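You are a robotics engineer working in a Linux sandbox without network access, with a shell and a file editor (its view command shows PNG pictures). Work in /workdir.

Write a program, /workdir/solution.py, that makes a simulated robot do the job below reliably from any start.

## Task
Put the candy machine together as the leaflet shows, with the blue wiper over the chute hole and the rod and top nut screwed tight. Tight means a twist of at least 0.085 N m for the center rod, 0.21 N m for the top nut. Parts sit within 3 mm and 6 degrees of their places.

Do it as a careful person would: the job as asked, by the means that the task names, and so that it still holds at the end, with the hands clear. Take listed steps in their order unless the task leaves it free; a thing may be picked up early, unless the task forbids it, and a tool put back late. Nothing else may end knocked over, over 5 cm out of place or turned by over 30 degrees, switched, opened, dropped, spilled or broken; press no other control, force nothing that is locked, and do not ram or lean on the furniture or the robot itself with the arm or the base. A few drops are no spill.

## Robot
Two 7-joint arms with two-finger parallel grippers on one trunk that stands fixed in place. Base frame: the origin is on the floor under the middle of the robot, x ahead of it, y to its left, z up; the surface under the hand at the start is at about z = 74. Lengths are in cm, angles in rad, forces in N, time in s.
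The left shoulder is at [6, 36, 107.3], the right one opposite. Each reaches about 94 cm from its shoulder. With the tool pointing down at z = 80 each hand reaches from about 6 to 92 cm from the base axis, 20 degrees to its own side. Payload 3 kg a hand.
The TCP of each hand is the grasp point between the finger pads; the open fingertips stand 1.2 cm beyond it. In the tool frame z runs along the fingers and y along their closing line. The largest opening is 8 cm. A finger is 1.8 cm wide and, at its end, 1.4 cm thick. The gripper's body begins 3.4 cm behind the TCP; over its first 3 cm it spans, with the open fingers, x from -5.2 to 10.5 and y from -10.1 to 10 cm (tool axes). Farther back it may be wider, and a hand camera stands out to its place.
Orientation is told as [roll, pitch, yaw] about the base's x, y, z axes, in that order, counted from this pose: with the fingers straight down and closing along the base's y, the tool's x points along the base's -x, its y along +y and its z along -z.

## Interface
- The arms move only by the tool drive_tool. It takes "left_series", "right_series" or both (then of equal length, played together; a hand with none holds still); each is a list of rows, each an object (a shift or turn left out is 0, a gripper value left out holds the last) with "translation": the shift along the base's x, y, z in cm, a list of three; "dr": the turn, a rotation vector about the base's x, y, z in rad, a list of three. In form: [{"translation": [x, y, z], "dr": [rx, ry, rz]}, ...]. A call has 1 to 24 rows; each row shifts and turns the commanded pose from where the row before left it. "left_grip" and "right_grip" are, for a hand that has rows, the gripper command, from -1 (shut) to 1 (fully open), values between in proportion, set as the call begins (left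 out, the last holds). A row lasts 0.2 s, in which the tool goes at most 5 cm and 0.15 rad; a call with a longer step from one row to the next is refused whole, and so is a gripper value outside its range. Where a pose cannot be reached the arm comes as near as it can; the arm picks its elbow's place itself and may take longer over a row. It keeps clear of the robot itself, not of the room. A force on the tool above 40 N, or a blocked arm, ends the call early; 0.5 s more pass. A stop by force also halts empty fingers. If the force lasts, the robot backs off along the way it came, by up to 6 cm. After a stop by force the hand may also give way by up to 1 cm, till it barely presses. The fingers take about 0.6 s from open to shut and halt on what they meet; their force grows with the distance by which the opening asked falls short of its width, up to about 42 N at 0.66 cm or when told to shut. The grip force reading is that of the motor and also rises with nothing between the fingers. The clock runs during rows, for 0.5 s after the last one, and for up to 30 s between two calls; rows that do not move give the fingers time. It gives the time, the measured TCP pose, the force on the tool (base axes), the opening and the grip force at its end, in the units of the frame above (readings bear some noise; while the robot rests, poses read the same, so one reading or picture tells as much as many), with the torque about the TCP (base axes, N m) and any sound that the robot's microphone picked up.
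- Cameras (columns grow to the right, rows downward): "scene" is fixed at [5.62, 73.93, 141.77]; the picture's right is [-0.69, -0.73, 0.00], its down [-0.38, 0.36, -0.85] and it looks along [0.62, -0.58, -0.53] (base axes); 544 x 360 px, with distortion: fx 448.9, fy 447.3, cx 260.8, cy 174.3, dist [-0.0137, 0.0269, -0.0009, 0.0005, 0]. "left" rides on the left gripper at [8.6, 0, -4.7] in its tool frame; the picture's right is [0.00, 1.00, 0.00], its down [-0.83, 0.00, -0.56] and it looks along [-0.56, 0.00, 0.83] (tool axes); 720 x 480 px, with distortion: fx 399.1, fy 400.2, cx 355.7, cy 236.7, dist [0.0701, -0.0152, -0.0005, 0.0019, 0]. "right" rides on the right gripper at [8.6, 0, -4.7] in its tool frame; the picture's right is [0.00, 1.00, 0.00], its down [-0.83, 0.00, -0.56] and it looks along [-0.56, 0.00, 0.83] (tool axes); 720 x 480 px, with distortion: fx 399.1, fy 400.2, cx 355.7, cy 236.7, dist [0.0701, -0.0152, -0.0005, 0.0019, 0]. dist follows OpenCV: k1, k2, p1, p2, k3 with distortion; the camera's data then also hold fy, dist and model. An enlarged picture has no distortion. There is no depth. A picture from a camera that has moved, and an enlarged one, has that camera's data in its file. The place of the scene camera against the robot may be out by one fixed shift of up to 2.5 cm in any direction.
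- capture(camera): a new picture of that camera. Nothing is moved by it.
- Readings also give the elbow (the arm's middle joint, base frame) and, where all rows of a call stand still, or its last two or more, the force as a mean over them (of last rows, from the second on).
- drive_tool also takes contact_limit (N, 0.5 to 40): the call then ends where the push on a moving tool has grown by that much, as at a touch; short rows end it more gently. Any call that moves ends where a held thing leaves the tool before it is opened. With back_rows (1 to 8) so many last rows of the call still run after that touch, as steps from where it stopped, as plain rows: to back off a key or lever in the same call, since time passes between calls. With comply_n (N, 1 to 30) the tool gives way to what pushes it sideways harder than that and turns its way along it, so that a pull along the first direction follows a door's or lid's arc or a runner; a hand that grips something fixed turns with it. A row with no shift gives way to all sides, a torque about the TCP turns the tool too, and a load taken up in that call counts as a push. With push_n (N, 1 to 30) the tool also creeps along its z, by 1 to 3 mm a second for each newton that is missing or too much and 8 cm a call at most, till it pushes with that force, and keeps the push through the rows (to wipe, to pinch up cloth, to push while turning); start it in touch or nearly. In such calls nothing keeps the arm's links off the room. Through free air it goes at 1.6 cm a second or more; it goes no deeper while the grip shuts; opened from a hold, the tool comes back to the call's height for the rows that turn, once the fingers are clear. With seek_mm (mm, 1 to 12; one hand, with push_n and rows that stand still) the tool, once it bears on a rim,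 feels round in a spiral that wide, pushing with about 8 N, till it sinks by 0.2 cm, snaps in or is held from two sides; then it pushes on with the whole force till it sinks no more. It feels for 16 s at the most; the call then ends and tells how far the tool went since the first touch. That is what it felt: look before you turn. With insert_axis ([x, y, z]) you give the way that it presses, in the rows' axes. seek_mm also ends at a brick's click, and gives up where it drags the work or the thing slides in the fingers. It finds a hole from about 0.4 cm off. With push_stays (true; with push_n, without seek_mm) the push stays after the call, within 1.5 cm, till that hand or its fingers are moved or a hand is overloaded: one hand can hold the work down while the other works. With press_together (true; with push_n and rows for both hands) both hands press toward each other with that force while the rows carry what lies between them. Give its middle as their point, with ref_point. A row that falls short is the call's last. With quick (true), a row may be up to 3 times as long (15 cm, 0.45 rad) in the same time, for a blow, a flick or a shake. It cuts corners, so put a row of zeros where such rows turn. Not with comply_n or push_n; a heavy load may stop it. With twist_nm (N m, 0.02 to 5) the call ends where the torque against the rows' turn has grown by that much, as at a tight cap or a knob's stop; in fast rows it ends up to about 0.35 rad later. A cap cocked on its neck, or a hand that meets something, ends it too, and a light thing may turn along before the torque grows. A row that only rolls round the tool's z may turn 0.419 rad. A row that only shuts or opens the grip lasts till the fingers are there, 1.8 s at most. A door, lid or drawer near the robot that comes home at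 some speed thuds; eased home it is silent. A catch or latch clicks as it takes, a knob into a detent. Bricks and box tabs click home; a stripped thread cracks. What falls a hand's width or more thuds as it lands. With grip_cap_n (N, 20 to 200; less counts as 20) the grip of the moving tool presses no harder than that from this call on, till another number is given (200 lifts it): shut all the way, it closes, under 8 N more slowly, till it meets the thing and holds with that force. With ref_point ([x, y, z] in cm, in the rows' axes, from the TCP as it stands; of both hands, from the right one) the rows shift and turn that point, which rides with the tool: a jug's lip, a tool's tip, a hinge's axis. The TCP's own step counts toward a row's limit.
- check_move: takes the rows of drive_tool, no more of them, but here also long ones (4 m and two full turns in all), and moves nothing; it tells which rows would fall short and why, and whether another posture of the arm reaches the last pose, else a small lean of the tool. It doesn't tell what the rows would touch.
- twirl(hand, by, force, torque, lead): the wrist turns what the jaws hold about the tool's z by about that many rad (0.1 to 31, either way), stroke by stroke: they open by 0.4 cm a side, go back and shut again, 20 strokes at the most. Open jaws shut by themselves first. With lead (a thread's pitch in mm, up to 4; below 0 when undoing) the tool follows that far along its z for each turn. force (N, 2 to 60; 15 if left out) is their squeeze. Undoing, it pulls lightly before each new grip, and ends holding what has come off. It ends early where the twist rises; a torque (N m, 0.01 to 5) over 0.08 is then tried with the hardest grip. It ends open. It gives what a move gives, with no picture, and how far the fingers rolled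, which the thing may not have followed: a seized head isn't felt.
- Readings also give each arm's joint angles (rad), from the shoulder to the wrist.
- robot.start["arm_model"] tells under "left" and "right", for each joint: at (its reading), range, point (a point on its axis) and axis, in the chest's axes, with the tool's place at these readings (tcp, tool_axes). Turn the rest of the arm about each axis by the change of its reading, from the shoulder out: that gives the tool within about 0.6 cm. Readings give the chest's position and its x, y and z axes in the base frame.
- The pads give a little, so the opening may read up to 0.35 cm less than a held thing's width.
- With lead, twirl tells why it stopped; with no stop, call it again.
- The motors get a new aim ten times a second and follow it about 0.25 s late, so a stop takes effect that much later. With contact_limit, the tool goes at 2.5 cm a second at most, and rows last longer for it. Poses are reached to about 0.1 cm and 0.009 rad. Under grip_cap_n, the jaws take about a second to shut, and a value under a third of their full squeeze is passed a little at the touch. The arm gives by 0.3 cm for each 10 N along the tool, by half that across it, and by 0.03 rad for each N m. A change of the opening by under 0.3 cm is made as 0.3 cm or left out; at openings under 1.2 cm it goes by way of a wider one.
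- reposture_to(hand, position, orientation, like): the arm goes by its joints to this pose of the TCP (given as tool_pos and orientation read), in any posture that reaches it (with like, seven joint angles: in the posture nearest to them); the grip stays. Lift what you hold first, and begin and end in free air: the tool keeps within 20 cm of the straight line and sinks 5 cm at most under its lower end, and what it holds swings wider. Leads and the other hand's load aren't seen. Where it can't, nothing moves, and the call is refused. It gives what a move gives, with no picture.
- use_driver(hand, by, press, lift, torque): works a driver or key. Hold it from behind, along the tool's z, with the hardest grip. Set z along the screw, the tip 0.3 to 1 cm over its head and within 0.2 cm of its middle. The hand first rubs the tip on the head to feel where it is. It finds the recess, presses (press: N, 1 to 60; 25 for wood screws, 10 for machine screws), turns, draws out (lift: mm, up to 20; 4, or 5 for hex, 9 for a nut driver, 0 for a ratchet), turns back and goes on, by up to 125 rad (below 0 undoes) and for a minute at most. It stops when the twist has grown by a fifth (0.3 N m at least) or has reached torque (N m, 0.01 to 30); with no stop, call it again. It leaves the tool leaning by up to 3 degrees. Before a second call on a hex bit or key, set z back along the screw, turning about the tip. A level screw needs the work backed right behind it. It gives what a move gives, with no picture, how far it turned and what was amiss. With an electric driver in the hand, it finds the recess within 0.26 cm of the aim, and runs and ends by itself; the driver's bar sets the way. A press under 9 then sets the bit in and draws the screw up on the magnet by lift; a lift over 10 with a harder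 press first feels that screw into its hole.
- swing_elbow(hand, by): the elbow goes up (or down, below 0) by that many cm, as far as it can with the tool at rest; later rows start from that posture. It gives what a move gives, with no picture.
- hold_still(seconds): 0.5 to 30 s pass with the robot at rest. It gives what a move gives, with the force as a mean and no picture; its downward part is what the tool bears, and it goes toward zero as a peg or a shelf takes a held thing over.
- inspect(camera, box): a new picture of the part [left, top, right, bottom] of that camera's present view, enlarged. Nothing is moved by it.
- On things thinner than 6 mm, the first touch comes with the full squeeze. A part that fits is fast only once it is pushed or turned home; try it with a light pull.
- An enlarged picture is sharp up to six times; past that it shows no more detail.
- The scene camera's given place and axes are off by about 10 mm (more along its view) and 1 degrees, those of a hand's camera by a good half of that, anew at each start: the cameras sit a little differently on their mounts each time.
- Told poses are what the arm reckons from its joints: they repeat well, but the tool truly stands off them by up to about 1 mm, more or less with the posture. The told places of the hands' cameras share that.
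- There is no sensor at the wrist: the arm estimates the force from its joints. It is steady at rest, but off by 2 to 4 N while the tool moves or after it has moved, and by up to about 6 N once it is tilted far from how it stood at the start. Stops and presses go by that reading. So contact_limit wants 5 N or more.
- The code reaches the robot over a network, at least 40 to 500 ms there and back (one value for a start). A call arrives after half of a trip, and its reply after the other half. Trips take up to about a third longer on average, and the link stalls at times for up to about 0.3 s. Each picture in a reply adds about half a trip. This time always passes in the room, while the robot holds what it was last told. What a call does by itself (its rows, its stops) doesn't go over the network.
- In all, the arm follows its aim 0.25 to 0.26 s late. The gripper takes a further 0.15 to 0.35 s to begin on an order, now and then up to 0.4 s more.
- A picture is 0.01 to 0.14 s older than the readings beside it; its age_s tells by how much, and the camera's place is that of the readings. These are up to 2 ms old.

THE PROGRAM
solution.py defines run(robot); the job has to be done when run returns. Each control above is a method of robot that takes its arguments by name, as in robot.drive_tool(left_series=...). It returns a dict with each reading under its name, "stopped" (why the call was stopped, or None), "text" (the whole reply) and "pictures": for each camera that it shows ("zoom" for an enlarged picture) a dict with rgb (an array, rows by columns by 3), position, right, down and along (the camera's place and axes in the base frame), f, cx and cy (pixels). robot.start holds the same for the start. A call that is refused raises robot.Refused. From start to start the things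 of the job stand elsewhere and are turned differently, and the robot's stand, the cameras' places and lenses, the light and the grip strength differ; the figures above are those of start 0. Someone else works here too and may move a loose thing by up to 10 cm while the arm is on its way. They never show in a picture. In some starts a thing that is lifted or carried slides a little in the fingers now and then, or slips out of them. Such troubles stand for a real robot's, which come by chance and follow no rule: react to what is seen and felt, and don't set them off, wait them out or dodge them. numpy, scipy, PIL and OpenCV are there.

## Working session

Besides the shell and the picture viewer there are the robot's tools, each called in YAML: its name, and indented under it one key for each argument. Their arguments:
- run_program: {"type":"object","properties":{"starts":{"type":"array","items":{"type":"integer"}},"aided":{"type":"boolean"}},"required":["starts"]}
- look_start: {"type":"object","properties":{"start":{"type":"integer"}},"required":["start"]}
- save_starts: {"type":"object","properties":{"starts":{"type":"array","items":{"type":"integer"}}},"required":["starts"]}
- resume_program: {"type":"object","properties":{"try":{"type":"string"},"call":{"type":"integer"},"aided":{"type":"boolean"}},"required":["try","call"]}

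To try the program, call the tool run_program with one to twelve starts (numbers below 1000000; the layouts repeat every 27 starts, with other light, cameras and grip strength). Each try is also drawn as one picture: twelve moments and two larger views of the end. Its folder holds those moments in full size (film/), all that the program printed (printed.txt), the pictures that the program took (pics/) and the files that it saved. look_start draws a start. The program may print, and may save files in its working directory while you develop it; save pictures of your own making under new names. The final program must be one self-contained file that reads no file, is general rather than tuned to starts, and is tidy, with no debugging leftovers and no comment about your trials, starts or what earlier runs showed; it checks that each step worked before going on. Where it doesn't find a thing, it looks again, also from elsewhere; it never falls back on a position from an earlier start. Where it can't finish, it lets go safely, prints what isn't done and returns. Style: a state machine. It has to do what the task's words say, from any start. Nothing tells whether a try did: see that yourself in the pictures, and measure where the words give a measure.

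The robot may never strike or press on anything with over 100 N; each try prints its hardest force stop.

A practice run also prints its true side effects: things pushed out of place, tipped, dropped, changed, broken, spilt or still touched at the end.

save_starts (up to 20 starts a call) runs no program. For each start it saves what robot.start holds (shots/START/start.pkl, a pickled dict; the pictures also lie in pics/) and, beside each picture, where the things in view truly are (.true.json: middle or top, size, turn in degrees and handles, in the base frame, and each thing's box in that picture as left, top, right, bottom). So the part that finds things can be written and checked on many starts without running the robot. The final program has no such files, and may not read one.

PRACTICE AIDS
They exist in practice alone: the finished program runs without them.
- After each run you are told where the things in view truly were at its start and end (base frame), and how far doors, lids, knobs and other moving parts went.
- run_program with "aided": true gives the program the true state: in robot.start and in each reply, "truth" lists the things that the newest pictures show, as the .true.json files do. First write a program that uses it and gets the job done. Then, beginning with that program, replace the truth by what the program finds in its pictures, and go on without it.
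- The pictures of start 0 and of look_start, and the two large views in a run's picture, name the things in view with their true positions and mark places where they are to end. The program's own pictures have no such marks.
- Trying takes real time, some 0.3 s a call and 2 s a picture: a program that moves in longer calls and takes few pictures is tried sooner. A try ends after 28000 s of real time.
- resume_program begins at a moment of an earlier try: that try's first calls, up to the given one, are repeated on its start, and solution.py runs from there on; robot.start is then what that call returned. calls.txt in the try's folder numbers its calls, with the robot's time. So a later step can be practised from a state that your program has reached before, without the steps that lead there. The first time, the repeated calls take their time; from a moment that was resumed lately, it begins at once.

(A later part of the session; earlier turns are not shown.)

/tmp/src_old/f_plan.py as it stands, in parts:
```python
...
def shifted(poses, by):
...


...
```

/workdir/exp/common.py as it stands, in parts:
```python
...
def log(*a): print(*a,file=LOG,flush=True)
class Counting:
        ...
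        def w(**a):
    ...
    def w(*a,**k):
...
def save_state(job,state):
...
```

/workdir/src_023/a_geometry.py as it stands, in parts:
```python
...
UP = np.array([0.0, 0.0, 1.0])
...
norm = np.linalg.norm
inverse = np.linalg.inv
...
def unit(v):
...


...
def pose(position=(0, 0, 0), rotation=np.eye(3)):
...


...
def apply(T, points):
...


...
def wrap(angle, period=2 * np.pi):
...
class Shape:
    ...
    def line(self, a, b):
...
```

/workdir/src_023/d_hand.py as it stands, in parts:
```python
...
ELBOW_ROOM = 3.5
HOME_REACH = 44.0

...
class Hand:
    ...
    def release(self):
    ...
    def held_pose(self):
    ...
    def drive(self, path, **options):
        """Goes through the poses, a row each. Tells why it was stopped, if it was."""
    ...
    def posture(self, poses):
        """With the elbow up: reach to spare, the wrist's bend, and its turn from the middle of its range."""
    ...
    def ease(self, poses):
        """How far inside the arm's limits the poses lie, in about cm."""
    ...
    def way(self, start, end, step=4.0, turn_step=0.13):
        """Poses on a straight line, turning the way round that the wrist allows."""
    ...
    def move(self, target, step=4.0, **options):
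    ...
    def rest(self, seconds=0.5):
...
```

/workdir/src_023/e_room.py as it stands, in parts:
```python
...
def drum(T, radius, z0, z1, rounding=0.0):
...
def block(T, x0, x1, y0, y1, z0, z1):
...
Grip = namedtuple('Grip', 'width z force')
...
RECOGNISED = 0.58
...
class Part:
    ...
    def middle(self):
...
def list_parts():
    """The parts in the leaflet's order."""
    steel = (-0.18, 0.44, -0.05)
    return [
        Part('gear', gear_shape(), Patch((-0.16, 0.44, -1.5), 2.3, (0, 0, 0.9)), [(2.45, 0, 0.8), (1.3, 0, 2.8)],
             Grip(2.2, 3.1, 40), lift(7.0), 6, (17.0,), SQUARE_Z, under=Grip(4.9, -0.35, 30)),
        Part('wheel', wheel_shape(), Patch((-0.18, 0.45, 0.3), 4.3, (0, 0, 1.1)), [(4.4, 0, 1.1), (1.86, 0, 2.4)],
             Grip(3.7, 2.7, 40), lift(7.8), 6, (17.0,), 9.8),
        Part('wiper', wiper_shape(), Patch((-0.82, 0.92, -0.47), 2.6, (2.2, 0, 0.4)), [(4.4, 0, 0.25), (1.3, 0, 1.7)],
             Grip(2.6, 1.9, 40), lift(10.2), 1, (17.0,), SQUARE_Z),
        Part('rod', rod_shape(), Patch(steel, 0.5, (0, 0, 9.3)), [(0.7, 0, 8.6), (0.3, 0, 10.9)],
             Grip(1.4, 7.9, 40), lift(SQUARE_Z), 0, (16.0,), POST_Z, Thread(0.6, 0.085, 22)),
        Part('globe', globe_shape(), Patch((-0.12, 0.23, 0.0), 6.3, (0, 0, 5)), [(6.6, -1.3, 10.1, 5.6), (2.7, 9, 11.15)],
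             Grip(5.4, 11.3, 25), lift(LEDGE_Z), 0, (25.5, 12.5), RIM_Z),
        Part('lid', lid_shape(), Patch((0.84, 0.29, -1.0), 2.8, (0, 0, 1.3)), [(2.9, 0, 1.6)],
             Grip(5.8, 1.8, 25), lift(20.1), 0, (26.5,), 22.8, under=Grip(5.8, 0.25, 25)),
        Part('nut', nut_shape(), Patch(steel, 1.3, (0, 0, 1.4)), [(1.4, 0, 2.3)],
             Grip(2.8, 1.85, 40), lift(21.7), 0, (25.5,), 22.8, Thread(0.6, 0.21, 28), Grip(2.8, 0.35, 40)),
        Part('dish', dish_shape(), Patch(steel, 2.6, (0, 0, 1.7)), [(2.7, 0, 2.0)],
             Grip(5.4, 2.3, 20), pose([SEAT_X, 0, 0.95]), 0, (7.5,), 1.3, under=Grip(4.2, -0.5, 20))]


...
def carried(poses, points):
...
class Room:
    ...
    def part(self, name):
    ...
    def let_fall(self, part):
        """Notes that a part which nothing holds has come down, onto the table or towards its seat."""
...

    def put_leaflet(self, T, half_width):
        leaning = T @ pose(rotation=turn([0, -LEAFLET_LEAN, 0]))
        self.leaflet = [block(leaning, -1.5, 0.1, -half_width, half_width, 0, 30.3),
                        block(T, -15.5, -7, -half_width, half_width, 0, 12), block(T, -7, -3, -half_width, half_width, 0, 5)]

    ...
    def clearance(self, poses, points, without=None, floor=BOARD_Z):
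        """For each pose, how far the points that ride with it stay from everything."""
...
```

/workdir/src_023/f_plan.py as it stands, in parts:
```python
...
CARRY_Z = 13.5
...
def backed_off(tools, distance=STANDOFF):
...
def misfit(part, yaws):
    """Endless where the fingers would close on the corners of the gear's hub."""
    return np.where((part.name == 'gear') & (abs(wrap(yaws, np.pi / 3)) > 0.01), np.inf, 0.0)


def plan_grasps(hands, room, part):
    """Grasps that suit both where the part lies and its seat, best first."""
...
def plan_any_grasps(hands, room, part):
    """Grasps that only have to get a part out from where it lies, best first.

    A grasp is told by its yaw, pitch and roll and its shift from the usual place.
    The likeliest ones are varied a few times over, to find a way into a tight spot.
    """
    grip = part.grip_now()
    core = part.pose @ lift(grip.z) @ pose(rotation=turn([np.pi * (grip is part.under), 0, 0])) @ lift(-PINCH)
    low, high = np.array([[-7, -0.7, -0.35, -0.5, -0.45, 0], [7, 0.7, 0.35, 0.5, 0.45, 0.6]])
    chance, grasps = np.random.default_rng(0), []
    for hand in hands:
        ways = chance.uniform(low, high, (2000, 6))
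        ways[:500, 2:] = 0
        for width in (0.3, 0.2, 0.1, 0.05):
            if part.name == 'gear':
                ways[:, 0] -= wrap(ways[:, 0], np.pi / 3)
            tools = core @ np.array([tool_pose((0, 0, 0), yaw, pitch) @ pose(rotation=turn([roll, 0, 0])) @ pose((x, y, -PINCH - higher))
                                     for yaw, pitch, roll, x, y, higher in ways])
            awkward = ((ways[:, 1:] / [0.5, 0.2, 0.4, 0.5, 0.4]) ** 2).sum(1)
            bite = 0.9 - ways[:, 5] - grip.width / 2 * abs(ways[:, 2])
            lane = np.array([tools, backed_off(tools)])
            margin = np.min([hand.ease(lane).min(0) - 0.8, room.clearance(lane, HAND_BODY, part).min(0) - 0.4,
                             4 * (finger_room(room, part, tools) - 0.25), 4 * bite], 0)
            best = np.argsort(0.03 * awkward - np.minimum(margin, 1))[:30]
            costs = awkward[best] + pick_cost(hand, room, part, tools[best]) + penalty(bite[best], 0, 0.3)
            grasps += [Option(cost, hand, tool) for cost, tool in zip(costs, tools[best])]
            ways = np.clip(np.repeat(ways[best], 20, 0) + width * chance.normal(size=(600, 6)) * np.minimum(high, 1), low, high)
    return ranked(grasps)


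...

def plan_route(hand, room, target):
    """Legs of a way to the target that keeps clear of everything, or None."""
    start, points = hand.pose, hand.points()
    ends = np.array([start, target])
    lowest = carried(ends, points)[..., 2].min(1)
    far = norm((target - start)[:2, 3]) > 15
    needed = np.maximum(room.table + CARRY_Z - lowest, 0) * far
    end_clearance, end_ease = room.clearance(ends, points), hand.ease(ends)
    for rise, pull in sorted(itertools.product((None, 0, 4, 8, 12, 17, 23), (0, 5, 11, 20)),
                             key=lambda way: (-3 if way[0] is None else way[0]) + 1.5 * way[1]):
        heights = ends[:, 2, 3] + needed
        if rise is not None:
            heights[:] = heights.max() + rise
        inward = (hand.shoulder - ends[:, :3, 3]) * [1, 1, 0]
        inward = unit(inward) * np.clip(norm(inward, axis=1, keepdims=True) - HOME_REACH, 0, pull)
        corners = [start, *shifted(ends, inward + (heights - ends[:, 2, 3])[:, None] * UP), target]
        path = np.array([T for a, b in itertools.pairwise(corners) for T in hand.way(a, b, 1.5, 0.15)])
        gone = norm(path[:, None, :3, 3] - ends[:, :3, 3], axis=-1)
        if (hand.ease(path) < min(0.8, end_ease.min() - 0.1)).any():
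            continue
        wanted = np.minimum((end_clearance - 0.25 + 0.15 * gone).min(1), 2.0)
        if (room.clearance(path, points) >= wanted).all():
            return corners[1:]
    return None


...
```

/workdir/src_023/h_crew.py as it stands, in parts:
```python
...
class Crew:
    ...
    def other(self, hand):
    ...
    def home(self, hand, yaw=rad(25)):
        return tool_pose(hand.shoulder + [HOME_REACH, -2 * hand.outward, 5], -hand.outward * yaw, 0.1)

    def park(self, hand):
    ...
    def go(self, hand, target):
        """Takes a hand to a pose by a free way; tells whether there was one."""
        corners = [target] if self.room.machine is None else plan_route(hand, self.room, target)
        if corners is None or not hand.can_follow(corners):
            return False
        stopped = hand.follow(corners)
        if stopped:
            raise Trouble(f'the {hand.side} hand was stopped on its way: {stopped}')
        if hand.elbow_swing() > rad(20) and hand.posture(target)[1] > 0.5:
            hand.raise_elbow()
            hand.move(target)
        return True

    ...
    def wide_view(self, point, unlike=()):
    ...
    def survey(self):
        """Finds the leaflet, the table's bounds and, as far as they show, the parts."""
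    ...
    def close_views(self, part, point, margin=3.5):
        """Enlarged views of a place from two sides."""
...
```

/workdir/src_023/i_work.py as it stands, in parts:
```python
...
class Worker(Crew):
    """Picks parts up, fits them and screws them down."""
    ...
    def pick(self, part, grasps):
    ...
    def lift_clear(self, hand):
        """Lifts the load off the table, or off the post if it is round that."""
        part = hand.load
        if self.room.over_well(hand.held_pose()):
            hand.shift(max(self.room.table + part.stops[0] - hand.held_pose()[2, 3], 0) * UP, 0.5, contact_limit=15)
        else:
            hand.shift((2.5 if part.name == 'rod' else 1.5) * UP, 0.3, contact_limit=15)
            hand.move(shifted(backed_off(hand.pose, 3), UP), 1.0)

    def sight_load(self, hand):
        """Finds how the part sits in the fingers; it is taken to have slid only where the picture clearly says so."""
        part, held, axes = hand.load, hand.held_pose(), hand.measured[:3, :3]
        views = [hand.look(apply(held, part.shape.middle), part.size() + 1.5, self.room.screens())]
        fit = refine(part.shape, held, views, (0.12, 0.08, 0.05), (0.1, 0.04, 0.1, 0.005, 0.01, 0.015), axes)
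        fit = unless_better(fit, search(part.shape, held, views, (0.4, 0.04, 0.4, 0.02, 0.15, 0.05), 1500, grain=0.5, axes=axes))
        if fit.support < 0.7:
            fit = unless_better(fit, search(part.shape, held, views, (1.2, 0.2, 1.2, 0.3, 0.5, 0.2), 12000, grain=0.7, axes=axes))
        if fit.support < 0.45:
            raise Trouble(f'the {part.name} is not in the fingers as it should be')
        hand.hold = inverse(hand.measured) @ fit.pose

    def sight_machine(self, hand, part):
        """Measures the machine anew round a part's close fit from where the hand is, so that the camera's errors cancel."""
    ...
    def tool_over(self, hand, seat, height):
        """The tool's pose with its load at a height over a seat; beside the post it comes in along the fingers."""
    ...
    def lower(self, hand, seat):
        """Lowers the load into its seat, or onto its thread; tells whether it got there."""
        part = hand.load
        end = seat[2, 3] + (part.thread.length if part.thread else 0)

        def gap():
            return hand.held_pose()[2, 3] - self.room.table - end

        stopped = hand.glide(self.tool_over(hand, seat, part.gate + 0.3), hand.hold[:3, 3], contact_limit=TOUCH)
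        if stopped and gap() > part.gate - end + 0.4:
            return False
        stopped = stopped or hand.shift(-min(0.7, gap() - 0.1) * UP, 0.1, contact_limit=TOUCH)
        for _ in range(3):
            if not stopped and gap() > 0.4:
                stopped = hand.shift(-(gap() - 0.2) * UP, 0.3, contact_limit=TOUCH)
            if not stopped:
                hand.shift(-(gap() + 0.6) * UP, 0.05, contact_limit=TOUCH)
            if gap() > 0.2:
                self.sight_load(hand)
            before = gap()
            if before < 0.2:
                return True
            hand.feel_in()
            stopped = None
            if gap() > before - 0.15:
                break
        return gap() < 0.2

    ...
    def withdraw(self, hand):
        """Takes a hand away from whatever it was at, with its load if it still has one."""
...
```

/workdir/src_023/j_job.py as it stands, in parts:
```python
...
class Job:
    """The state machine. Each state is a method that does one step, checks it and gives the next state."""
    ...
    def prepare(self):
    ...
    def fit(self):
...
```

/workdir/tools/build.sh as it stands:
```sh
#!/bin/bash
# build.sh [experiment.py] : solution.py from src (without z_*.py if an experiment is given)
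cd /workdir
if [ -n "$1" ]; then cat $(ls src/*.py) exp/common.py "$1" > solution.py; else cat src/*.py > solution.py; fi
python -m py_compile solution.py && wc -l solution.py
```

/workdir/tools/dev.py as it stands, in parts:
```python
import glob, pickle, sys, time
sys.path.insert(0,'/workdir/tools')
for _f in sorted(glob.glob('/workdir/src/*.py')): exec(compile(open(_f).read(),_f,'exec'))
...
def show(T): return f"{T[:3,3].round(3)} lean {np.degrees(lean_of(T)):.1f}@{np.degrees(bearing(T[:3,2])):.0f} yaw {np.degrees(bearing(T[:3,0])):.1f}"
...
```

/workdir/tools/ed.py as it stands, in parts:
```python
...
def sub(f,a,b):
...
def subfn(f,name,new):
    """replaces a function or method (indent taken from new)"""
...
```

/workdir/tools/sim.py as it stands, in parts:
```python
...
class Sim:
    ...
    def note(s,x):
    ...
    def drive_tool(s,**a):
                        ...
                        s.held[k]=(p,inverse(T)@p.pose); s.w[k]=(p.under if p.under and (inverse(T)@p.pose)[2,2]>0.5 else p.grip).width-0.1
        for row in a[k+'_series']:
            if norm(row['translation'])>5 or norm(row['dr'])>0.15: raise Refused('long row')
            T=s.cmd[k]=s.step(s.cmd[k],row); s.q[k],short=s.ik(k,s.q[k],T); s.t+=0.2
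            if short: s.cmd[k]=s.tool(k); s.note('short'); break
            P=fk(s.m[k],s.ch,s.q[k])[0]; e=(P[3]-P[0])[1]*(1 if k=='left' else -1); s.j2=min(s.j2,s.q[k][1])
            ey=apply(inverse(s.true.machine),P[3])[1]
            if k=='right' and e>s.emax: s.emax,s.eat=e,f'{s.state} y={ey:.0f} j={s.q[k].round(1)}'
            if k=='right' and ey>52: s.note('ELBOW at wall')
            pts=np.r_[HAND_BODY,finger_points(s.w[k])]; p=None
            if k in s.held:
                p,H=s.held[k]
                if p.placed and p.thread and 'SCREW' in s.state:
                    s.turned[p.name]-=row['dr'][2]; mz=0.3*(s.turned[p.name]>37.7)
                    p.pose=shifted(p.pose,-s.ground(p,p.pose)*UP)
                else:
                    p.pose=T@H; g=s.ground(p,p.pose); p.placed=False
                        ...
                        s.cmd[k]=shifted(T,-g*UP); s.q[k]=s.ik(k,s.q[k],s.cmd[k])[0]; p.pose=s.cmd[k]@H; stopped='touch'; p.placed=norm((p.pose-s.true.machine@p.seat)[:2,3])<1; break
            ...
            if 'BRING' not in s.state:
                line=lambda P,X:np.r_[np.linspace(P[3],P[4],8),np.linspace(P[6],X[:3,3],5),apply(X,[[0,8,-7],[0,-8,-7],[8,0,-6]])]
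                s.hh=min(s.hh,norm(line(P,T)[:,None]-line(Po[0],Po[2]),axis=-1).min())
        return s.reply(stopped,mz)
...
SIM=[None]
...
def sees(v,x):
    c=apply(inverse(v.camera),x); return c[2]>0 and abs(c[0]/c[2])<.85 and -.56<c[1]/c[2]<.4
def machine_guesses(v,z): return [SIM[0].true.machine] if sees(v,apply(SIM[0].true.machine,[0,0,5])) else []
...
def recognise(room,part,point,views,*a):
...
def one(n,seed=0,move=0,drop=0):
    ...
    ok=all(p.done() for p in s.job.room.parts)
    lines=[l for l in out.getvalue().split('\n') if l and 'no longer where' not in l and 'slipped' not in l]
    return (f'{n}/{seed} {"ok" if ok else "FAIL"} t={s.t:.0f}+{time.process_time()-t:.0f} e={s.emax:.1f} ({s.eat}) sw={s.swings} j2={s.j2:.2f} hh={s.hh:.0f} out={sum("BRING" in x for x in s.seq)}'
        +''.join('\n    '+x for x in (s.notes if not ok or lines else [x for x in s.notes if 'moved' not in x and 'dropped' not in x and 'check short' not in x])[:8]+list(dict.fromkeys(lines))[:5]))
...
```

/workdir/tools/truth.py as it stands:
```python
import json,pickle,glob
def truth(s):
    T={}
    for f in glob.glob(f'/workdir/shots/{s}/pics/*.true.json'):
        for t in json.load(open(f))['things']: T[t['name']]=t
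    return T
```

```bash
cd /workdir && python - <<'E'
import sys; sys.path.insert(0,'/workdir/tools')
from ed import *
sub('d_hand.py','HOME_REACH = 44.0','HOME_REACH = 53.0')
sub('h_crew.py','[HOME_REACH, -2 * hand.outward, 5]','[HOME_REACH, -2 * hand.outward, 8]')
sub('f_plan.py','''    """Endless where the fingers would close on the corners of the gear's hub."""
    return np.where((part.name == 'gear') & (abs(wrap(yaws, np.pi / 3)) > 0.01), np.inf, 0.0)''','''    """Endless where the fingers would not close on the flats of a six-sided hub."""
    return np.where((part.turns == 6) & (abs(wrap(yaws, np.pi / 3)) > 0.01), np.inf, 0.0)''')
sub('f_plan.py',"if part.name == 'gear':\n                ways","if part.turns == 6:\n                ways")
sub('e_room.py','Grip(3.7, 2.7, 40)','Grip(3.34, 2.7, 40)')
s=open('tools/sim.py').read()
s=s.replace("s.hh=min(s.hh,norm(line(P,T)[:,None]-line(Po[0],Po[2]),axis=-1).min())","d=norm(line(P,T)[:,None]-line(Po[0],Po[2]),axis=-1).min()\n                if d<s.hh: s.hh,s.hat=d,f'{s.state} {k} {T[:3,3].round(0)}'")
s=s.replace("hh={s.hh:.0f}","hh={s.hh:.0f}{s.hat if s.hh<15 else \"\"}")
s=s.replace("-.56<c[1]/c[2]<.4","-.6<c[1]/c[2]<.45")
open('tools/sim.py','w').write(s)
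E
export OMP_NUM_THREADS=1 OPENBLAS_NUM_THREADS=1; time tools/py tools/sim.py all
```

```text
0/0 ok t=1124+34 e=1.1 (SURVEY  y=47 j=[-0.1  0.3  0.1  1.9 -0.1  0.9 -2. ]) sw=4 j2=-0.24 hh=19 out=1
1/0 ok t=1011+20 e=10.7 (PICK nut y=30 j=[-0.3  0.5 -0.5  2.4 -0.   0.6 -0.7]) sw=1 j2=-0.99 hh=22 out=0
    [SURVEY ] ELBOW at wall
2/0 ok t=1164+33 e=1.3 (SET_DOWN nut y=48 j=[ 0.4 -0.2 -0.3  2.3  0.8  1.1 -0.3]) sw=3 j2=-0.27 hh=9SET_DOWN nut right [ 49.  -8. 104.] out=1
3/0 ok t=1088+22 e=3.5 (PICK wiper y=45 j=[-0.2  0.6  0.   1.9  0.5  0.7 -1.9]) sw=3 j2=-0.28 hh=20 out=0
4/0 ok t=1031+23 e=2.0 (SURVEY  y=48 j=[-0.3  0.3  0.5  2.  -0.2  0.8 -3.2]) sw=2 j2=-0.12 hh=20 out=0
5/0 ok t=1089+23 e=4.6 (SURVEY  y=46 j=[-0.4  0.3  0.4  2.  -0.2  0.8 -3.1]) sw=22 j2=-0.30 hh=22 out=0
6/0 ok t=1121+22 e=6.2 (SURVEY  y=42 j=[-0.4  0.5  0.4  1.7 -0.2  0.9 -3.1]) sw=12 j2=-0.41 hh=27 out=0
7/0 ok t=1095+21 e=0.9 (SURVEY  y=42 j=[-0.   0.5 -0.   1.4 -0.   1.2 -1.1]) sw=11 j2=-0.26 hh=25 out=0
8/0 ok t=1043+23 e=4.3 (PICK wiper y=46 j=[-0.2  0.7  0.2  2.   0.1  0.6 -1.9]) sw=7 j2=-0.68 hh=22 out=0
9/0 ok t=1060+23 e=5.3 (SURVEY  y=42 j=[-0.4  0.5  0.3  1.7 -0.2  0.9 -3. ]) sw=8 j2=-0.52 hh=24 out=0
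10/0 ok t=1049+23 e=2.0 (SURVEY  y=48 j=[-0.3  0.4  0.5  1.9 -0.2  0.8 -3.1]) sw=4 j2=-0.25 hh=21 out=0
11/0 ok t=1046+23 e=0.1 (SURVEY  y=46 j=[ 0.5 -0.  -0.4  1.9 -0.1  1.4 -0.4]) sw=1 j2=-0.35 hh=21 out=0
12/0 ok t=1029+22 e=0.1 (SCREW rod y=46 j=[ 0.4 -0.  -0.4  1.9 -0.1  1.4 -0.4]) sw=2 j2=-0.37 hh=16 out=0
13/0 ok t=1057+21 e=0.0 (FINISH dish y=46 j=[ 0.4 -0.  -0.3  1.9 -0.1  1.4 -0.4]) sw=5 j2=-0.35 hh=20 out=0
14/0 ok t=1046+22 e=0.7 (SURVEY  y=47 j=[-0.1  0.7  0.2  1.1 -0.2  1.3 -2. ]) sw=2 j2=-0.15 hh=19 out=0
15/0 ok t=1056+22 e=2.5 (SURVEY  y=44 j=[-0.1  0.7  0.1  1.4 -0.1  1.  -1.8]) sw=2 j2=-0.18 hh=21 out=0
16/0 ok t=1087+21 e=1.3 (SURVEY  y=43 j=[-0.1  0.2 -0.   2.1 -0.1  0.8 -1.9]) sw=4 j2=-0.33 hh=23 out=0
17/0 ok t=1070+23 e=4.0 (SURVEY  y=45 j=[-0.2  0.7  0.2  1.1 -0.2  1.3 -2.1]) sw=14 j2=-0.39 hh=7PICK dish right [ 63.  22. 115.] out=0
18/0 ok t=1069+23 e=2.6 (SURVEY  y=49 j=[-0.2  0.6  0.4  1.3 -0.3  1.2 -1.9]) sw=9 j2=-0.06 hh=19 out=0
19/0 ok t=1043+22 e=-0.1 (SURVEY  y=46 j=[ 0.   0.6 -0.   1.3 -0.1  1.2 -1.8]) sw=5 j2=-0.20 hh=21 out=0
20/0 ok t=1035+22 e=1.6 (SURVEY  y=43 j=[ 0.3 -0.1 -0.3  2.5 -0.1  0.8 -0.5]) sw=3 j2=-0.14 hh=21 out=0
21/0 ok t=1056+22 e=2.6 (SURVEY  y=49 j=[-0.2  0.5  0.3  1.6 -0.3  1.1 -1.9]) sw=6 j2=-0.11 hh=19 out=0
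22/0 ok t=1237+27 e=5.4 (SURVEY  y=42 j=[-0.5  0.3  0.4  1.9 -0.2  0.8 -3. ]) sw=9 j2=-0.18 hh=9SET_DOWN nut right [ 56.  -7. 105.] out=1
23/0 ok t=1050+24 e=3.3 (SURVEY  y=40 j=[-0.2  0.6  0.1  1.3 -0.2  1.2 -2.1]) sw=3 j2=-0.13 hh=17 out=0
    fit: no way leads to the next place
24/0 ok t=1063+21 e=2.7 (SURVEY  y=49 j=[-0.2  0.7  0.2  1.3 -0.2  1.1 -1.8]) sw=12 j2=-0.35 hh=20 out=0
25/0 ok t=1091+19 e=3.4 (SURVEY  y=45 j=[-0.3  0.5  0.4  1.7 -0.3  0.9 -2.9]) sw=7 j2=-0.24 hh=22 out=0
26/0 ok t=1064+22 e=3.5 (SURVEY  y=45 j=[-0.2  0.6  0.2  1.4 -0.2  1.2 -1.8]) sw=6 j2=-0.52 hh=10PICK dish right [ 61.  20. 115.] out=0
real	5m24.478s
user	10m21.072s
sys	0m2.745s
```

```bash
cd /workdir && python - <<'E'
import sys; sys.path.insert(0,'/workdir/tools')
from ed import *
subfn('f_plan.py','plan_route','''def plan_route(hand, room, target):
    """Corners of a way to the target that keeps clear of everything, or None."""
    start, points = hand.pose, hand.points()
    ends = np.array([start, target])
    lowest = carried(ends, points)[..., 2].min(1)
    far = norm((target - start)[:2, 3]) > 15
    raised = ends[:, 2, 3] + np.maximum(room.table + CARRY_Z - lowest, 0) * far
    end_clearance, end_ease = room.clearance(ends, points), hand.ease(ends)
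    for rise, pull in sorted(itertools.product((0, 3, 6, 10, 14, 19, 25, 32), (0, 5, 11, 20)),
                             key=lambda way: way[0] + 1.5 * way[1]):
        heights = np.maximum(raised, raised.min() + rise)
        inward = (hand.shoulder - ends[:, :3, 3]) * [1, 1, 0]
        inward = unit(inward) * np.clip(norm(inward, axis=1, keepdims=True) - HOME_REACH, 0, pull)
        corners = [start, *shifted(ends, inward + (heights - ends[:, 2, 3])[:, None] * UP), target]
        path = np.array([T for a, b in itertools.pairwise(corners) for T in hand.way(a, b, 1.5, 0.15)])
        gone = norm(path[:, None, :3, 3] - ends[:, :3, 3], axis=-1)
        if (hand.ease(path) < min(0.8, end_ease.min() - 0.1)).any():
            continue
        wanted = np.minimum((end_clearance - 0.25 + 0.15 * gone).min(1), 2.0)
        if (room.clearance(path, points) >= wanted).all():
            return corners[1:]
    return None
''')
sub('e_room.py','''    def put_leaflet(''','''    def with_hand(self, tool):
        """The room with a hand standing in it."""
        room = copy.copy(self)
        room.extras = [*self.extras, block(tool, -7, 13, -12, 12, -13, -2), drum(tool, 7, -28, 2.5)]
        return room

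    def put_leaflet(''')
sub('h_crew.py',"plan_route(hand, self.room, target)","plan_route(hand, self.room.with_hand(self.other(hand).pose), target)")
s=open('tools/sim.py').read()
s=s.replace("s.note('ELBOW at wall')","s.note(f'ELBOW at wall {apply(inverse(s.true.machine),P[3]).round(-1)}')")
s=s.replace("    lines=[l for l in","    s.notes+=[x for a,x in zip(s.seq[1:],s.seq) if 'RECOVER' in a and not ok or 'RECOVER' in a and not move and not drop]\n    lines=[l for l in")
open('tools/sim.py','w').write(s)
E
export OMP_NUM_THREADS=1 OPENBLAS_NUM_THREADS=1; time tools/py tools/sim.py 1,23,17,26,2,22
```

```text
1/0 ok t=1010+19 e=10.5 (PICK nut y=30 j=[-0.3  0.5 -0.5  2.4  0.   0.6 -0.7]) sw=1 j2=-0.99 hh=22 out=0
    [SURVEY ] ELBOW at wall [50. 50. 60.]
    [SURVEY ] ELBOW at wall [60. 50. 60.]
23/0 ok t=1052+24 e=3.3 (SURVEY  y=40 j=[-0.2  0.6  0.1  1.3 -0.2  1.2 -2.1]) sw=3 j2=-0.13 hh=21 out=0
    FIT wiper
    fit: no way leads to the next place
17/0 ok t=1069+22 e=4.0 (SURVEY  y=45 j=[-0.2  0.7  0.2  1.1 -0.2  1.3 -2.1]) sw=15 j2=-0.39 hh=21 out=0
26/0 ok t=1061+23 e=3.5 (SURVEY  y=45 j=[-0.2  0.6  0.2  1.4 -0.2  1.2 -1.8]) sw=6 j2=-0.52 hh=22 out=0
2/0 ok t=1163+30 e=1.3 (SET_DOWN nut y=48 j=[ 0.4 -0.2 -0.3  2.3  0.8  1.1 -0.3]) sw=3 j2=-0.27 hh=9SET_DOWN nut right [ 49.  -8. 104.] out=1
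22/0 ok t=1236+24 e=5.4 (SURVEY  y=42 j=[-0.5  0.3  0.4  1.9 -0.2  0.8 -3. ]) sw=9 j2=-0.18 hh=9SET_DOWN nut right [ 56.  -7. 105.] out=1
real	1m11.887s
user	2m16.069s
sys	0m5.697s
```

```bash
cd /workdir && cat > /tmp/d1.py <<'E'
from sim import *
import dev
s=Sim(1,0); w=Worker(s)
for h in w.hands: print(h.side,apply(inverse(s.true.machine),h.shoulder),apply(inverse(s.true.machine),h.elbow),apply(inverse(s.true.machine),w.home(h)[:3,3]))
pr=dev.plan_route
def plan_route(hand,room,target):
    r=pr(hand,room,target)
    if 'FIT wiper' in SIM[0].state and hand.load:
        print(hand.side,r is not None,show(hand.pose),'->',show(target),'post',np.round(hand.posture(hand.pose),2),np.round(hand.posture(target),2),room.clearance(np.array([hand.pose,target]),hand.points()))
        if r is None:
            P=np.array(hand.way(shifted(hand.pose,8*UP),target)); print(hand.ease(P).round(1)); print(np.round(hand.posture(P)[1],2)); print(np.round(hand.posture(P)[2],2))
    return r
dev.plan_route=plan_route
print(one(23))
E
tools/py /tmp/d1.py
```

```text
left [ 95.18  -14.496  33.31 ] [ 80.562 -14.582  62.517] [ 56.29  -50.558  41.31 ]
right [44.269 36.416 33.31 ] [53.412 42.54  64.062] [ 8.206 -2.475 41.31 ]
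23/0 ok t=1052+29 e=3.3 (SURVEY  y=40 j=[-0.2  0.6  0.1  1.3 -0.2  1.2 -2.1]) sw=3 j2=-0.13 hh=21 out=0
    FIT wiper
    right False [ 78.809 -30.865  82.295] lean 170.0@-83 yaw -83.0 -> [74.004  0.201 92.894] lean 170.0@105 yaw 105.0 post [7.63 0.88 0.69] [ 4.14  1.11 -2.49] [1.217 3.   ]
    [5.6 5.6 5.6 5.7 5.7 5.7 5.7 5.7 5.8 5.8 5.8 5.8 5.8 5.8 5.9 5.9 5.9 5.7 5.5 5.3 5.  4.7 4.4 4.1]
    [1.   1.01 1.01 1.02 1.02 1.02 1.03 1.03 1.04 1.04 1.05 1.05 1.05 1.06 1.06 1.07 1.07 1.08 1.08 1.09 1.09 1.1  1.1  1.11]
    [ 0.58  0.45  0.32  0.19  0.05 -0.08 -0.21 -0.35 -0.48 -0.61 -0.74 -0.88 -1.01 -1.15 -1.28 -1.41 -1.55 -1.68 -1.81 -1.95 -2.08 -2.22 -2.35 -2.49]
    fit: no way leads to the next place
```

```bash
cd /workdir && python - <<'E'
import sys; sys.path.insert(0,'/workdir/tools')
from ed import *
s=open('src/f_plan.py').read()
print('gone = norm(path[:, None, :3, 3] - ends[:, :3, 3], axis=-1)' in s, 'with_hand' in open('src/h_crew.py').read())
sub('f_plan.py','gone = norm(path[:, None, :3, 3] - ends[:, :3, 3], axis=-1)','gone = norm((path[:, None, :3, 3] - ends[:, :3, 3]) * [1, 1, 0.1], axis=-1)')
sub('i_work.py','''            hand.move(shifted(backed_off(hand.pose, 3), UP), 1.0)
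''','''            ends = np.array([shifted(backed_off(hand.pose, 3), UP), shifted(hand.pose, 4 * UP)])
            margins = np.minimum(self.room.clearance(ends, hand.points()), hand.ease(ends)).clip(max=1.5)
            hand.move(ends[margins.argmax()], 1.0)
''')
sub('i_work.py','''            if gap() > 0.2:
                self.sight_load(hand)
            before = gap()
            if before < 0.2:
                return True
''','''            slid = gap() > 0.2 and self.sight_load(hand) > 0.25
            before = gap()
            if before < 0.2 or slid:
                break
''')
sub('i_work.py','''        """Finds how the part sits in the fingers; it is taken to have slid only where the picture clearly says so."""''','''        """Finds how the part sits in the fingers, and tells how far it has slid; only a clear picture counts for that."""''')
sub('i_work.py','''        hand.hold = inverse(hand.measured) @ fit.pose
''','''        hand.hold = inverse(hand.measured) @ fit.pose
        return norm(apply(fit.pose, part.points()) - apply(held, part.points()), axis=1).max()
''')
E
cat tools/truth.py; python - <<'E'
import json,glob
print(open(glob.glob('/workdir/shots/3/pics/*right*.true.json')[0]).read()[:900])
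E
```

```text
True True
import json,pickle,glob
def truth(s):
    T={}
    for f in glob.glob(f'/workdir/shots/{s}/pics/*.true.json'):
        for t in json.load(open(f))['things']: T[t['name']]=t
    return T
{"time_s": 0.0, "things": [{"name": "drive gear", "centre": [78.4, -11.9, 76.3], "size": [4.9, 4.9, 2.8], "yaw": 47.0, "tilt": 0, "foot_top_z": [74.9, 77.7], "box": [517, 306, 566, 350]}, {"name": "portion wheel", "centre": [64.6, -9.0, 76.1], "size": [8.8, 8.7, 2.4], "yaw": 79.0, "tilt": 0, "foot_top_z": [74.9, 77.3], "box": [561, 173, 675, 262]}, {"name": "wiper", "centre": [68.5, -37.8, 75.5], "size": [7.6, 5.7, 1.7], "yaw": -90.0, "tilt": 11, "foot_top_z": [74.0, 77.1], "box": [269, 223, 344, 280]}, {"name": "globe", "centre": [65.9, 41.2, 80.5], "size": [13.2, 13.2, 11.2], "yaw": -18.0, "tilt": 0, "foot_top_z": [74.9, 86.1]}, {"name": "globe lid", "centre": [80.6, 30.4, 75.7], "size": [5.8, 5.8, 1.6], "yaw": -38.0, "tilt": 0, "foot_top_z": [74.9, 76.5]}, {"name": "catch dish", "centre": [65.6, 21.1, 75.9], "size": [5.4, 5.4, 2.0], "yaw": 172.0, "tilt": 0, "foot_top_z": [74.9, 76.9]}
```

```bash
cd /workdir && cat > exp/drops.py <<'E'
NAMES=dict(gear='drive gear',wheel='portion wheel',wiper='wiper',rod='center rod',globe='globe',lid='globe lid',nut='top nut',dish='catch dish')
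def run(robot):
    robot=Counting(robot); s=robot.start
    pickle.dump({k:v for k,v in s.items() if k not in('pictures','truth')}|dict(pictures={c:{k:v for k,v in p.items() if k!='rgb'} for c,p in s['pictures'].items()}),open('start.state','wb'))
    job=Job(robot); w=job.worker; room=job.room; job.prepare(); job.survey()
    rng=np.random.default_rng(int(s['left_tool_pos'][0]*1000+s['right_tool_pos'][1]*100))
    def true(name):
        for cam in ('left','right','scene'):
            t=robot.capture(camera=cam).get('truth',[]); t=t['things'] if isinstance(t,dict) else t
            for x in t:
                if x['name']==NAMES[name]: return x
    for name in ('nut','nut','rod','gear','wiper','wheel','lid','dish','nut','gear','globe'):
        p=job.part=room.part(name)
        try:
            if p.pose is None: continue
            g=plan_grasps(w.hands,room.before(room.part('gear')),p)
            if not g: log('DROP no grasp',name); continue
            h=w.pick(p,g)
            tool=w.tool_over(h,p.seat,p.stops[0]); tool[:3,:3]=h.pose[:3,:3]; tool=shifted(tool,room.machine[:3,3]+apply(room.machine@p.seat,[0,0,0])*[1,1,0]-room.machine[:3,3]+(room.table+p.stops[0])*UP-(tool@h.hold)[:3,3])
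            c=plan_route(h,room.with_hand(w.other(h).pose),tool) or [shifted(h.pose,10*UP)]
            path=[T for a,b in itertools.pairwise([h.pose,*c]) if not np.allclose(a,b) for T in h.way(a,b)]
            k=int(rng.uniform(0.1,0.75)*len(path)); h.drive(path[:k])
            at=h.held_pose(); h.release()
            h.drive(path[k:k+4],**{h.side+'_grip':min(2*(h.width+1.5)/8-1,1)}); h.rest(3)
            p.pose=h.measured@h.hold; room.let_fall(p)
            save_state(job,'FIND')
            point=p.middle()*[1,1,0]+room.table*UP
            vs=[w.wide_view(point)]; t=true(name); vs.append(w.wide_view(point,[vs[0].eye])); t=true(name) or t
            log('DROP',name,'from',apply(inverse(room.machine),at[:3,3]).round(0),'to',t and apply(inverse(room.machine),t['centre']).round(0),t,'wide',[v.n for v in vs])
            if t is None or t['centre'][2]<70: p.pose=None; continue
            cv=w.close_views(p,np.array(t['centre']),12 if name=='rod' else 3.5)
            fit=recognise(room,p,np.array(t['centre']),cv)
            pickle.dump(dict(name=name,truth=t,wide=[v.n for v in vs],close=[v.n for v in cv]),open(f'drop{cv[0].n:03d}.pkl','wb'))
            log('DROP fit',name,round(fit.support,2),show(fit.pose),[v.n for v in cv])
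            p.pose=fit.pose if fit.support>RECOGNISED else None
            if p.pose is None: room.extras.append(drum(pose(t['centre']),max(t['size'])/2,-1,1.5))
        except (Trouble,robot.Refused) as e:
            log('DROP trouble',name,e)
            for h in w.hands:
                h.load and h.release(); w.withdraw(h)
    for h in w.hands: w.park(h)
    log('END t',_now[0])
E
tools/build.sh exp/drops.py
```

```text
2316 solution.py
```

run_program:
  starts: [3,7,12,15]
  aided: true

```text
start 3: the program ran to its end; ended at 471 s after 339 calls; force stops 0; side effects: none; picture: runs/024_start3/film.png
truly, at the start (base frame, cm): drive gear middle [78.4, -11.9, 76.3], turned 47.0 degrees; portion wheel middle [64.6, -9.0, 76.1], turned 79.0 degrees; wiper middle [68.5, -37.8, 75.5], turned -90.0 degrees; globe middle [65.9, 41.2, 80.5], turned -18.0 degrees; globe lid middle [80.6, 30.4, 75.7], turned -38.0 degrees; catch dish middle [65.6, 21.1, 75.9], turned 172.0 degrees; center rod middle [79.2, -31.6, 80.3], turned 3.0 degrees; top nut middle [86.1, -36.8, 75.1], turned -162.0 degrees; wheel board middle [73.7, -20.8, 75.1], turned -87.0 degrees; candy machine base middle [75.8, 5.2, 80.5], turned -90.0 degrees; candy machine handle middle [79.0, -1.6, 78.1], turned to -720.0 degrees (shut -720.0, open 720.0); globe board middle [74.4, 33.7, 74.4], turned -93.0 degrees
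truly, at the end (base frame, cm): drive gear middle [68.4, -25.6, 76.6], turned -7.0 degrees; portion wheel middle [64.7, -9.7, 76.1], turned 82.0 degrees; wiper middle [69.4, -38.4, 75.5], turned -101.0 degrees; globe middle [71.8, 36.2, 80.5], turned -17.0 degrees; globe lid middle [80.4, 12.1, 76.9], turned -4.0 degrees; catch dish middle [66.4, 20.8, 75.9], turned 172.0 degrees; center rod middle [80.1, -31.6, 80.3], turned 5.0 degrees; top nut middle [79.4, -2.3, 75.5], turned -172.0 degrees; globe board middle [74.4, 33.7, 74.4], turned -93.0 degrees
truly, parts that move: candy machine handle turns from -720 (shut) to 720 (open) degrees: -720 at the start, -720 to -719.6 on the way, -719.6 at the end

start 7: the program ran to its end; ended at 588 s after 466 calls; force stops 0; side effects: none; picture: runs/024_start7/film.png
truly, at the start (base frame, cm): drive gear middle [85.2, -28.0, 76.2], turned 3.0 degrees; portion wheel middle [81.7, -11.1, 76.1], turned -19.0 degrees; wiper middle [71.0, -35.1, 75.8], turned 127.0 degrees; globe middle [70.1, 39.9, 80.5], turned 81.0 degrees; globe lid middle [79.6, 24.8, 75.7], turned -58.0 degrees; catch dish middle [83.2, 33.4, 75.9], turned 136.0 degrees; center rod middle [79.8, -33.9, 80.3], turned 3.0 degrees; top nut middle [69.6, -17.7, 76.0], turned 174.0 degrees; candy machine base middle [75.8, 5.2, 80.5], turned -90.0 degrees; candy machine handle middle [79.0, -1.6, 78.1], turned to -720.0 degrees (shut -720.0, open 720.0); wheel board middle [74.3, -23.1, 75.1], turned -87.0 degrees
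truly, at the end (base frame, cm): drive gear middle [71.7, -3.7, 75.7], turned -140.0 degrees; portion wheel middle [80.9, -10.4, 76.1], turned -19.0 degrees; wiper middle [75.7, -15.5, 75.8], turned 117.0 degrees; globe middle [75.7, 25.8, 80.5], turned 81.0 degrees; globe lid middle [79.7, 14.0, 75.2], turned -49.0 degrees; catch dish middle [85.1, 32.9, 75.6], turned 129.0 degrees; center rod middle [79.9, -26.3, 80.3], turned 3.0 degrees; top nut middle [68.0, -6.5, 75.1], turned 74.0 degrees; globe board middle [74.0, 33.3, 74.4], turned -101.0 degrees; wheel board middle [74.3, -23.1, 75.1], turned -87.0 degrees
truly, parts that move: candy machine handle turns from -720 (shut) to 720 (open) degrees: -720 at the start, -720 to -720 on the way, -720 at the end

start 12: the program ran to its end; ended at 621 s after 486 calls; force stops 0; side effects: candy globe was dropped, not set down; candy lid was dropped, not set down; candy rod was dropped, not set down; picture: runs/024_start12/film.png
truly, at the start (base frame, cm): drive gear middle [59.0, -21.3, 76.2], turned 88.0 degrees; portion wheel middle [77.6, -5.7, 76.1], turned -78.0 degrees; wiper middle [73.0, -20.8, 75.8], turned 47.0 degrees; globe middle [60.7, 52.7, 80.5], turned -173.0 degrees; globe lid middle [74.6, 30.9, 75.7], turned -147.0 degrees; catch dish middle [60.8, 24.5, 75.9], turned 130.0 degrees; center rod middle [74.5, -28.0, 80.3], turned 0.0 degrees; top nut middle [64.4, -5.0, 76.0], turned 163.0 degrees; candy machine base middle [70.8, 10.2, 80.5], turned -90.0 degrees; candy machine handle middle [74.0, 3.4, 78.1], turned to -720.0 degrees (shut -720.0, open 720.0); globe board middle [65.6, 37.7, 74.4], turned -90.0 degrees; candy machine leaflet middle [94.7, 8.0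, 87.3], turned -91.0 degrees; wheel board middle [69.6, -16.9, 75.1], turned -90.0 degrees
truly, at the end (base frame, cm): drive gear middle [70.3, 2.7, 76.8], turned 125.0 degrees; portion wheel middle [76.6, -1.6, 77.9], turned -95.0 degrees; wiper middle [75.9, -12.1, 75.8], turned 37.0 degrees; globe middle [68.7, 20.4, 80.2], turned -152.0 degrees; globe lid middle [82.4, 13.6, 75.0], turned 1.0 degrees; catch dish middle [61.5, 15.7, 75.0], turned 119.0 degrees; center rod middle [70.6, 0.1, 75.3], turned 33.0 degrees; top nut middle [76.6, 9.1, 82.1], turned -155.0 degrees; globe board middle [65.6, 37.7, 74.4], turned -90.0 degrees
truly, parts that move: candy machine handle turns from -720 (shut) to 720 (open) degrees: -720 at the start, -720 to -720 on the way, -720 at the end

start 15: the program ran to its end; ended at 603 s after 446 calls; force stops 0; side effects: candy globe on the floor; picture: runs/024_start15/film.png
truly, at the start (base frame, cm): drive gear middle [58.0, -11.6, 75.9], turned 85.0 degrees; portion wheel middle [68.6, -14.0, 76.1], turned 175.0 degrees; wiper middle [66.1, -24.2, 75.8], turned -13.0 degrees; globe middle [76.5, 49.6, 80.4], turned 3.0 degrees; globe lid middle [74.1, 24.3, 75.7], turned 13.0 degrees; catch dish middle [61.1, 18.6, 75.5], turned -64.0 degrees; center rod middle [73.7, -33.3, 80.3], turned -3.0 degrees; top nut middle [78.0, -37.5, 76.0], turned -92.0 degrees; wheel board middle [69.3, -22.0, 75.1], turned -93.0 degrees; candy machine base middle [70.8, 5.2, 80.5], turned -90.0 degrees; globe board middle [72.6, 32.9, 74.4], turned -90.0 degrees; candy machine handle middle [74.0, -1.6, 78.1], turned to -720.0 degrees (shut -720.0, open 720.0); candy machine leaflet middle [94.6, 5.2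, 87.3], turned -90.0 degrees
truly, at the end (base frame, cm): drive gear middle [60.9, -3.2, 75.7], turned 52.0 degrees; portion wheel middle [68.6, -13.5, 76.1], turned 175.0 degrees; wiper middle [66.4, -24.2, 75.8], turned -13.0 degrees; globe middle [96.7, 88.4, 5.6], turned -48.0 degrees; globe lid middle [73.3, 14.5, 74.8], turned 31.0 degrees; catch dish middle [61.7, 11.5, 75.0], turned 1.0 degrees; center rod middle [71.1, -2.2, 75.3], turned 55.0 degrees; top nut middle [98.8, -45.7, 75.1], turned 137.0 degrees; globe board middle [72.6, 32.9, 74.4], turned -90.0 degrees; wheel board middle [69.3, -22.0, 75.1], turned -93.0 degrees
truly, parts that move: candy machine handle turns from -720 (shut) to 720 (open) degrees: -720 at the start, -720 to -720 on the way, -720 at the end
```

```bash
cd /workdir && for r in runs/024_*; do echo $r; grep DROP $r/log.txt | sed -E "s/\{'name'.*'centre': \[[^,]*, [^,]*, ([^]]*)\].*'tilt': ([0-9.]*).*\} wide/z \1 tilt \2 wide/" | cut -c6-130; done
```

```text
runs/024_start12
nut from [10. 15. 10.] to [ 9. 15.  2.] z 76.0 tilt 0 wide [27, 28]
fit nut 0.94 [64.881 -4.369 74.816] lean 1.9@-71 yaw 9.7 [29, 30]
nut from [ 5.  7. 19.] to [-3.  1.  8.] z 82.1 tilt 180 wide [33, 34]
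fit nut 0.0 [76.6    9.1   74.453] lean 0.0@0 yaw 0.0 [35, 36]
rod from [-0. 19. 15.] to [ 3. 10.  1.] z 75.3 tilt 101 wide [39, 40]
fit rod 0.35 [69.277  3.76  74.83 ] lean 23.9@-74 yaw 7.4 [41, 42]
gear from [11. 11. 16.] to [4. 8. 3.] z 76.9 tilt 12 wide [45, 46]
fit gear 0.87 [69.829  2.313 75.407] lean 11.3@94 yaw -23.1 [47, 48]
wiper from [ 1. 27. 14.] to [-2. 22.  2.] z 75.8 tilt 0 wide [51, 52]
fit wiper 0.91 [ 74.9   -10.897  74.835] lean 0.3@20 yaw -52.5 [53, 54]
wheel from [-2. 11. 14.] to [-3. 12.  4.] z 77.9 tilt 26 wide [57, 58]
fit wheel 0.9 [76.534 -1.121 76.659] lean 25.6@-81 yaw -2.5 [59, 60]
lid from [ -1. -18.  15.] to [-8. -3.  1.] z 75.0 tilt 5 wide [63, 64]
fit lid 0.65 [82.524 13.661 76.   ] lean 176.1@-141 yaw -6.9 [65, 66]
dish from [ 14. -14.   6.] to [13. -5.  1.] z 75.0 tilt 0 wide [69, 70]
fit dish 0.93 [61.546 15.74  73.915] lean 0.3@154 yaw -10.7 [71, 72]
no grasp gear
globe from [ 11. -35.  15.] to [  5. -10.   6.] z 80.2 tilt 158 wide [75, 76]
fit globe 0.92 [67.215 21.771 85.299] lean 158.4@-42 yaw 2.6 [77, 78]
runs/024_start15
nut from [-4. 43. 13.] to [-4. 36.  2.] z 76.0 tilt 0 wide [27, 28]
fit nut 0.96 [ 77.972 -30.613  74.982] lean 0.2@131 yaw 2.0 [29, 30]
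nut from [-1. 14. 21.] to [-24.  51.   1.] z 75.1 tilt 180 wide [33, 34]
fit nut 0.84 [ 98.926 -45.685  76.324] lean 178.8@130 yaw -7.5 [35, 36]
rod from [ 0. 23. 15.] to [3. 7. 1.] z 75.3 tilt 83 wide [39, 40]
fit rod 0.35 [69.065  0.291 74.451] lean 30.0@-66 yaw 7.1 [41, 42]
gear from [17. 17. 14.] to [13.  8.  2.] z 75.7 tilt 120 wide [45, 46]
fit gear 0.34 [59.951 -2.579 76.622] lean 151.4@-53 yaw 10.2 [47, 48]
wiper from [ 8. 28. 10.] to [ 8. 29.  2.] z 75.8 tilt 0 wide [51, 52]
fit wiper 0.91 [ 66.851 -22.751  74.927] lean 0.2@62 yaw -102.9 [53, 54]
trouble wheel the wheel slipped out of the fingers
lid from [ -0. -16.  16.] to [ 1. -9.  1.] z 74.8 tilt 0 wide [59, 60]
fit lid 0.95 [73.276 14.412 74.017] lean 0.2@-166 yaw -23.4 [61, 62]
dish from [ 12. -10.   6.] to [12. -6.  1.] z 75.0 tilt 0 wide [65, 66]
fit dish 0.94 [61.757 11.449 74.037] lean 0.8@-32 yaw 5.8 [67, 68]
no grasp nut
trouble globe the globe slipped out of the fingers
runs/024_start3
nut from [-3. 18. 21.] to [-1.  8.  2.] z 75.5 tilt 131 wide [27, 28]
fit nut 0.8 [79.302 -3.101 76.195] lean 133.3@82 yaw -6.7 [29, 30]
no grasp nut
trouble rod the rod is no longer where it was
gear from [ 1. 15. 14.] to [11. 31.  3.] z 76.6 tilt 124 wide [34, 35]
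fit gear 0.4 [ 67.885 -26.403  77.293] lean 139.5@55 yaw -30.0 [36, 37]
trouble wiper the wiper is no longer where it was
trouble wheel the wheel is no longer where it was
lid from [ -1. -14.  19.] to [-1. -7.  3.] z 76.9 tilt 108 wide [42, 43]
fit lid 0.49 [80.525 12.309 77.154] lean 124.7@-108 yaw -14.7 [44, 45]
dish from [ 13. -16.  10.] to [ 12. -16.   2.] z 75.9 tilt 0 wide [48, 49]
fit dish 0.86 [66.388 20.853 74.714] lean 0.5@179 yaw -7.3 [50, 51]
no grasp nut
globe from [ 12. -35.  14.] to [  7. -31.   7.] z 80.5 tilt 0 wide [54, 55]
fit globe 0.99 [71.782 36.021 74.693] lean 0.8@74 yaw 4.0 [56, 57]
runs/024_start7
nut from [ 9. 22. 10.] to [ 9. 22.  2.] z 76.0 tilt 0 wide [27, 28]
fit nut 0.96 [ 69.724 -16.877  74.957] lean 0.4@150 yaw 9.9 [29, 30]
nut from [ 6. 15. 17.] to [11. 12.  1.] z 75.1 tilt 180 wide [33, 34]
fit nut 0.91 [68.049 -6.569 76.253] lean 177.7@-152 yaw 0.3 [35, 36]
rod from [-1. 38. 13.] to [-1. 32.  6.] z 80.3 tilt 0 wide [39, 40]
fit rod 0.77 [ 79.995 -26.433  74.83 ] lean 0.2@166 yaw 10.4 [41, 42]
gear from [-2. 14. 16.] to [7. 9. 2.] z 75.7 tilt 120 wide [45, 46]
fit gear 0.36 [71.826 -4.47  76.276] lean 159.4@24 yaw -29.0 [47, 48]
wiper from [ 6. 26. 15.] to [ 3. 21.  2.] z 75.8 tilt 0 wide [51, 52]
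fit wiper 0.9 [ 74.354 -16.109  74.9  ] lean 0.2@88 yaw 26.2 [53, 54]
wheel from [-2. 16.  7.] to [-2. 16.  2.] z 76.1 tilt 0 wide [57, 58]
fit wheel 0.95 [ 80.966 -10.481  74.908] lean 0.2@-151 yaw 10.7 [59, 60]
lid from [ -1. -13.  18.] to [-1. -9.  1.] z 75.2 tilt 1 wide [63, 64]
fit lid 0.95 [79.705 13.938 74.273] lean 1.3@84 yaw -4.4 [65, 66]
dish from [ -4. -28.  10.] to [ -6. -28.   2.] z 75.6 tilt 20 wide [69, 70]
fit dish 0.9 [84.737 32.975 74.535] lean 21.5@-17 yaw -5.9 [71, 72]
no grasp nut
globe from [  6. -24.  17.] to [  3. -21.   7.] z 80.5 tilt 0 wide [75, 76]
fit globe 0.98 [75.703 25.776 74.771] lean 0.3@49 yaw -0.0 [77, 78]
```

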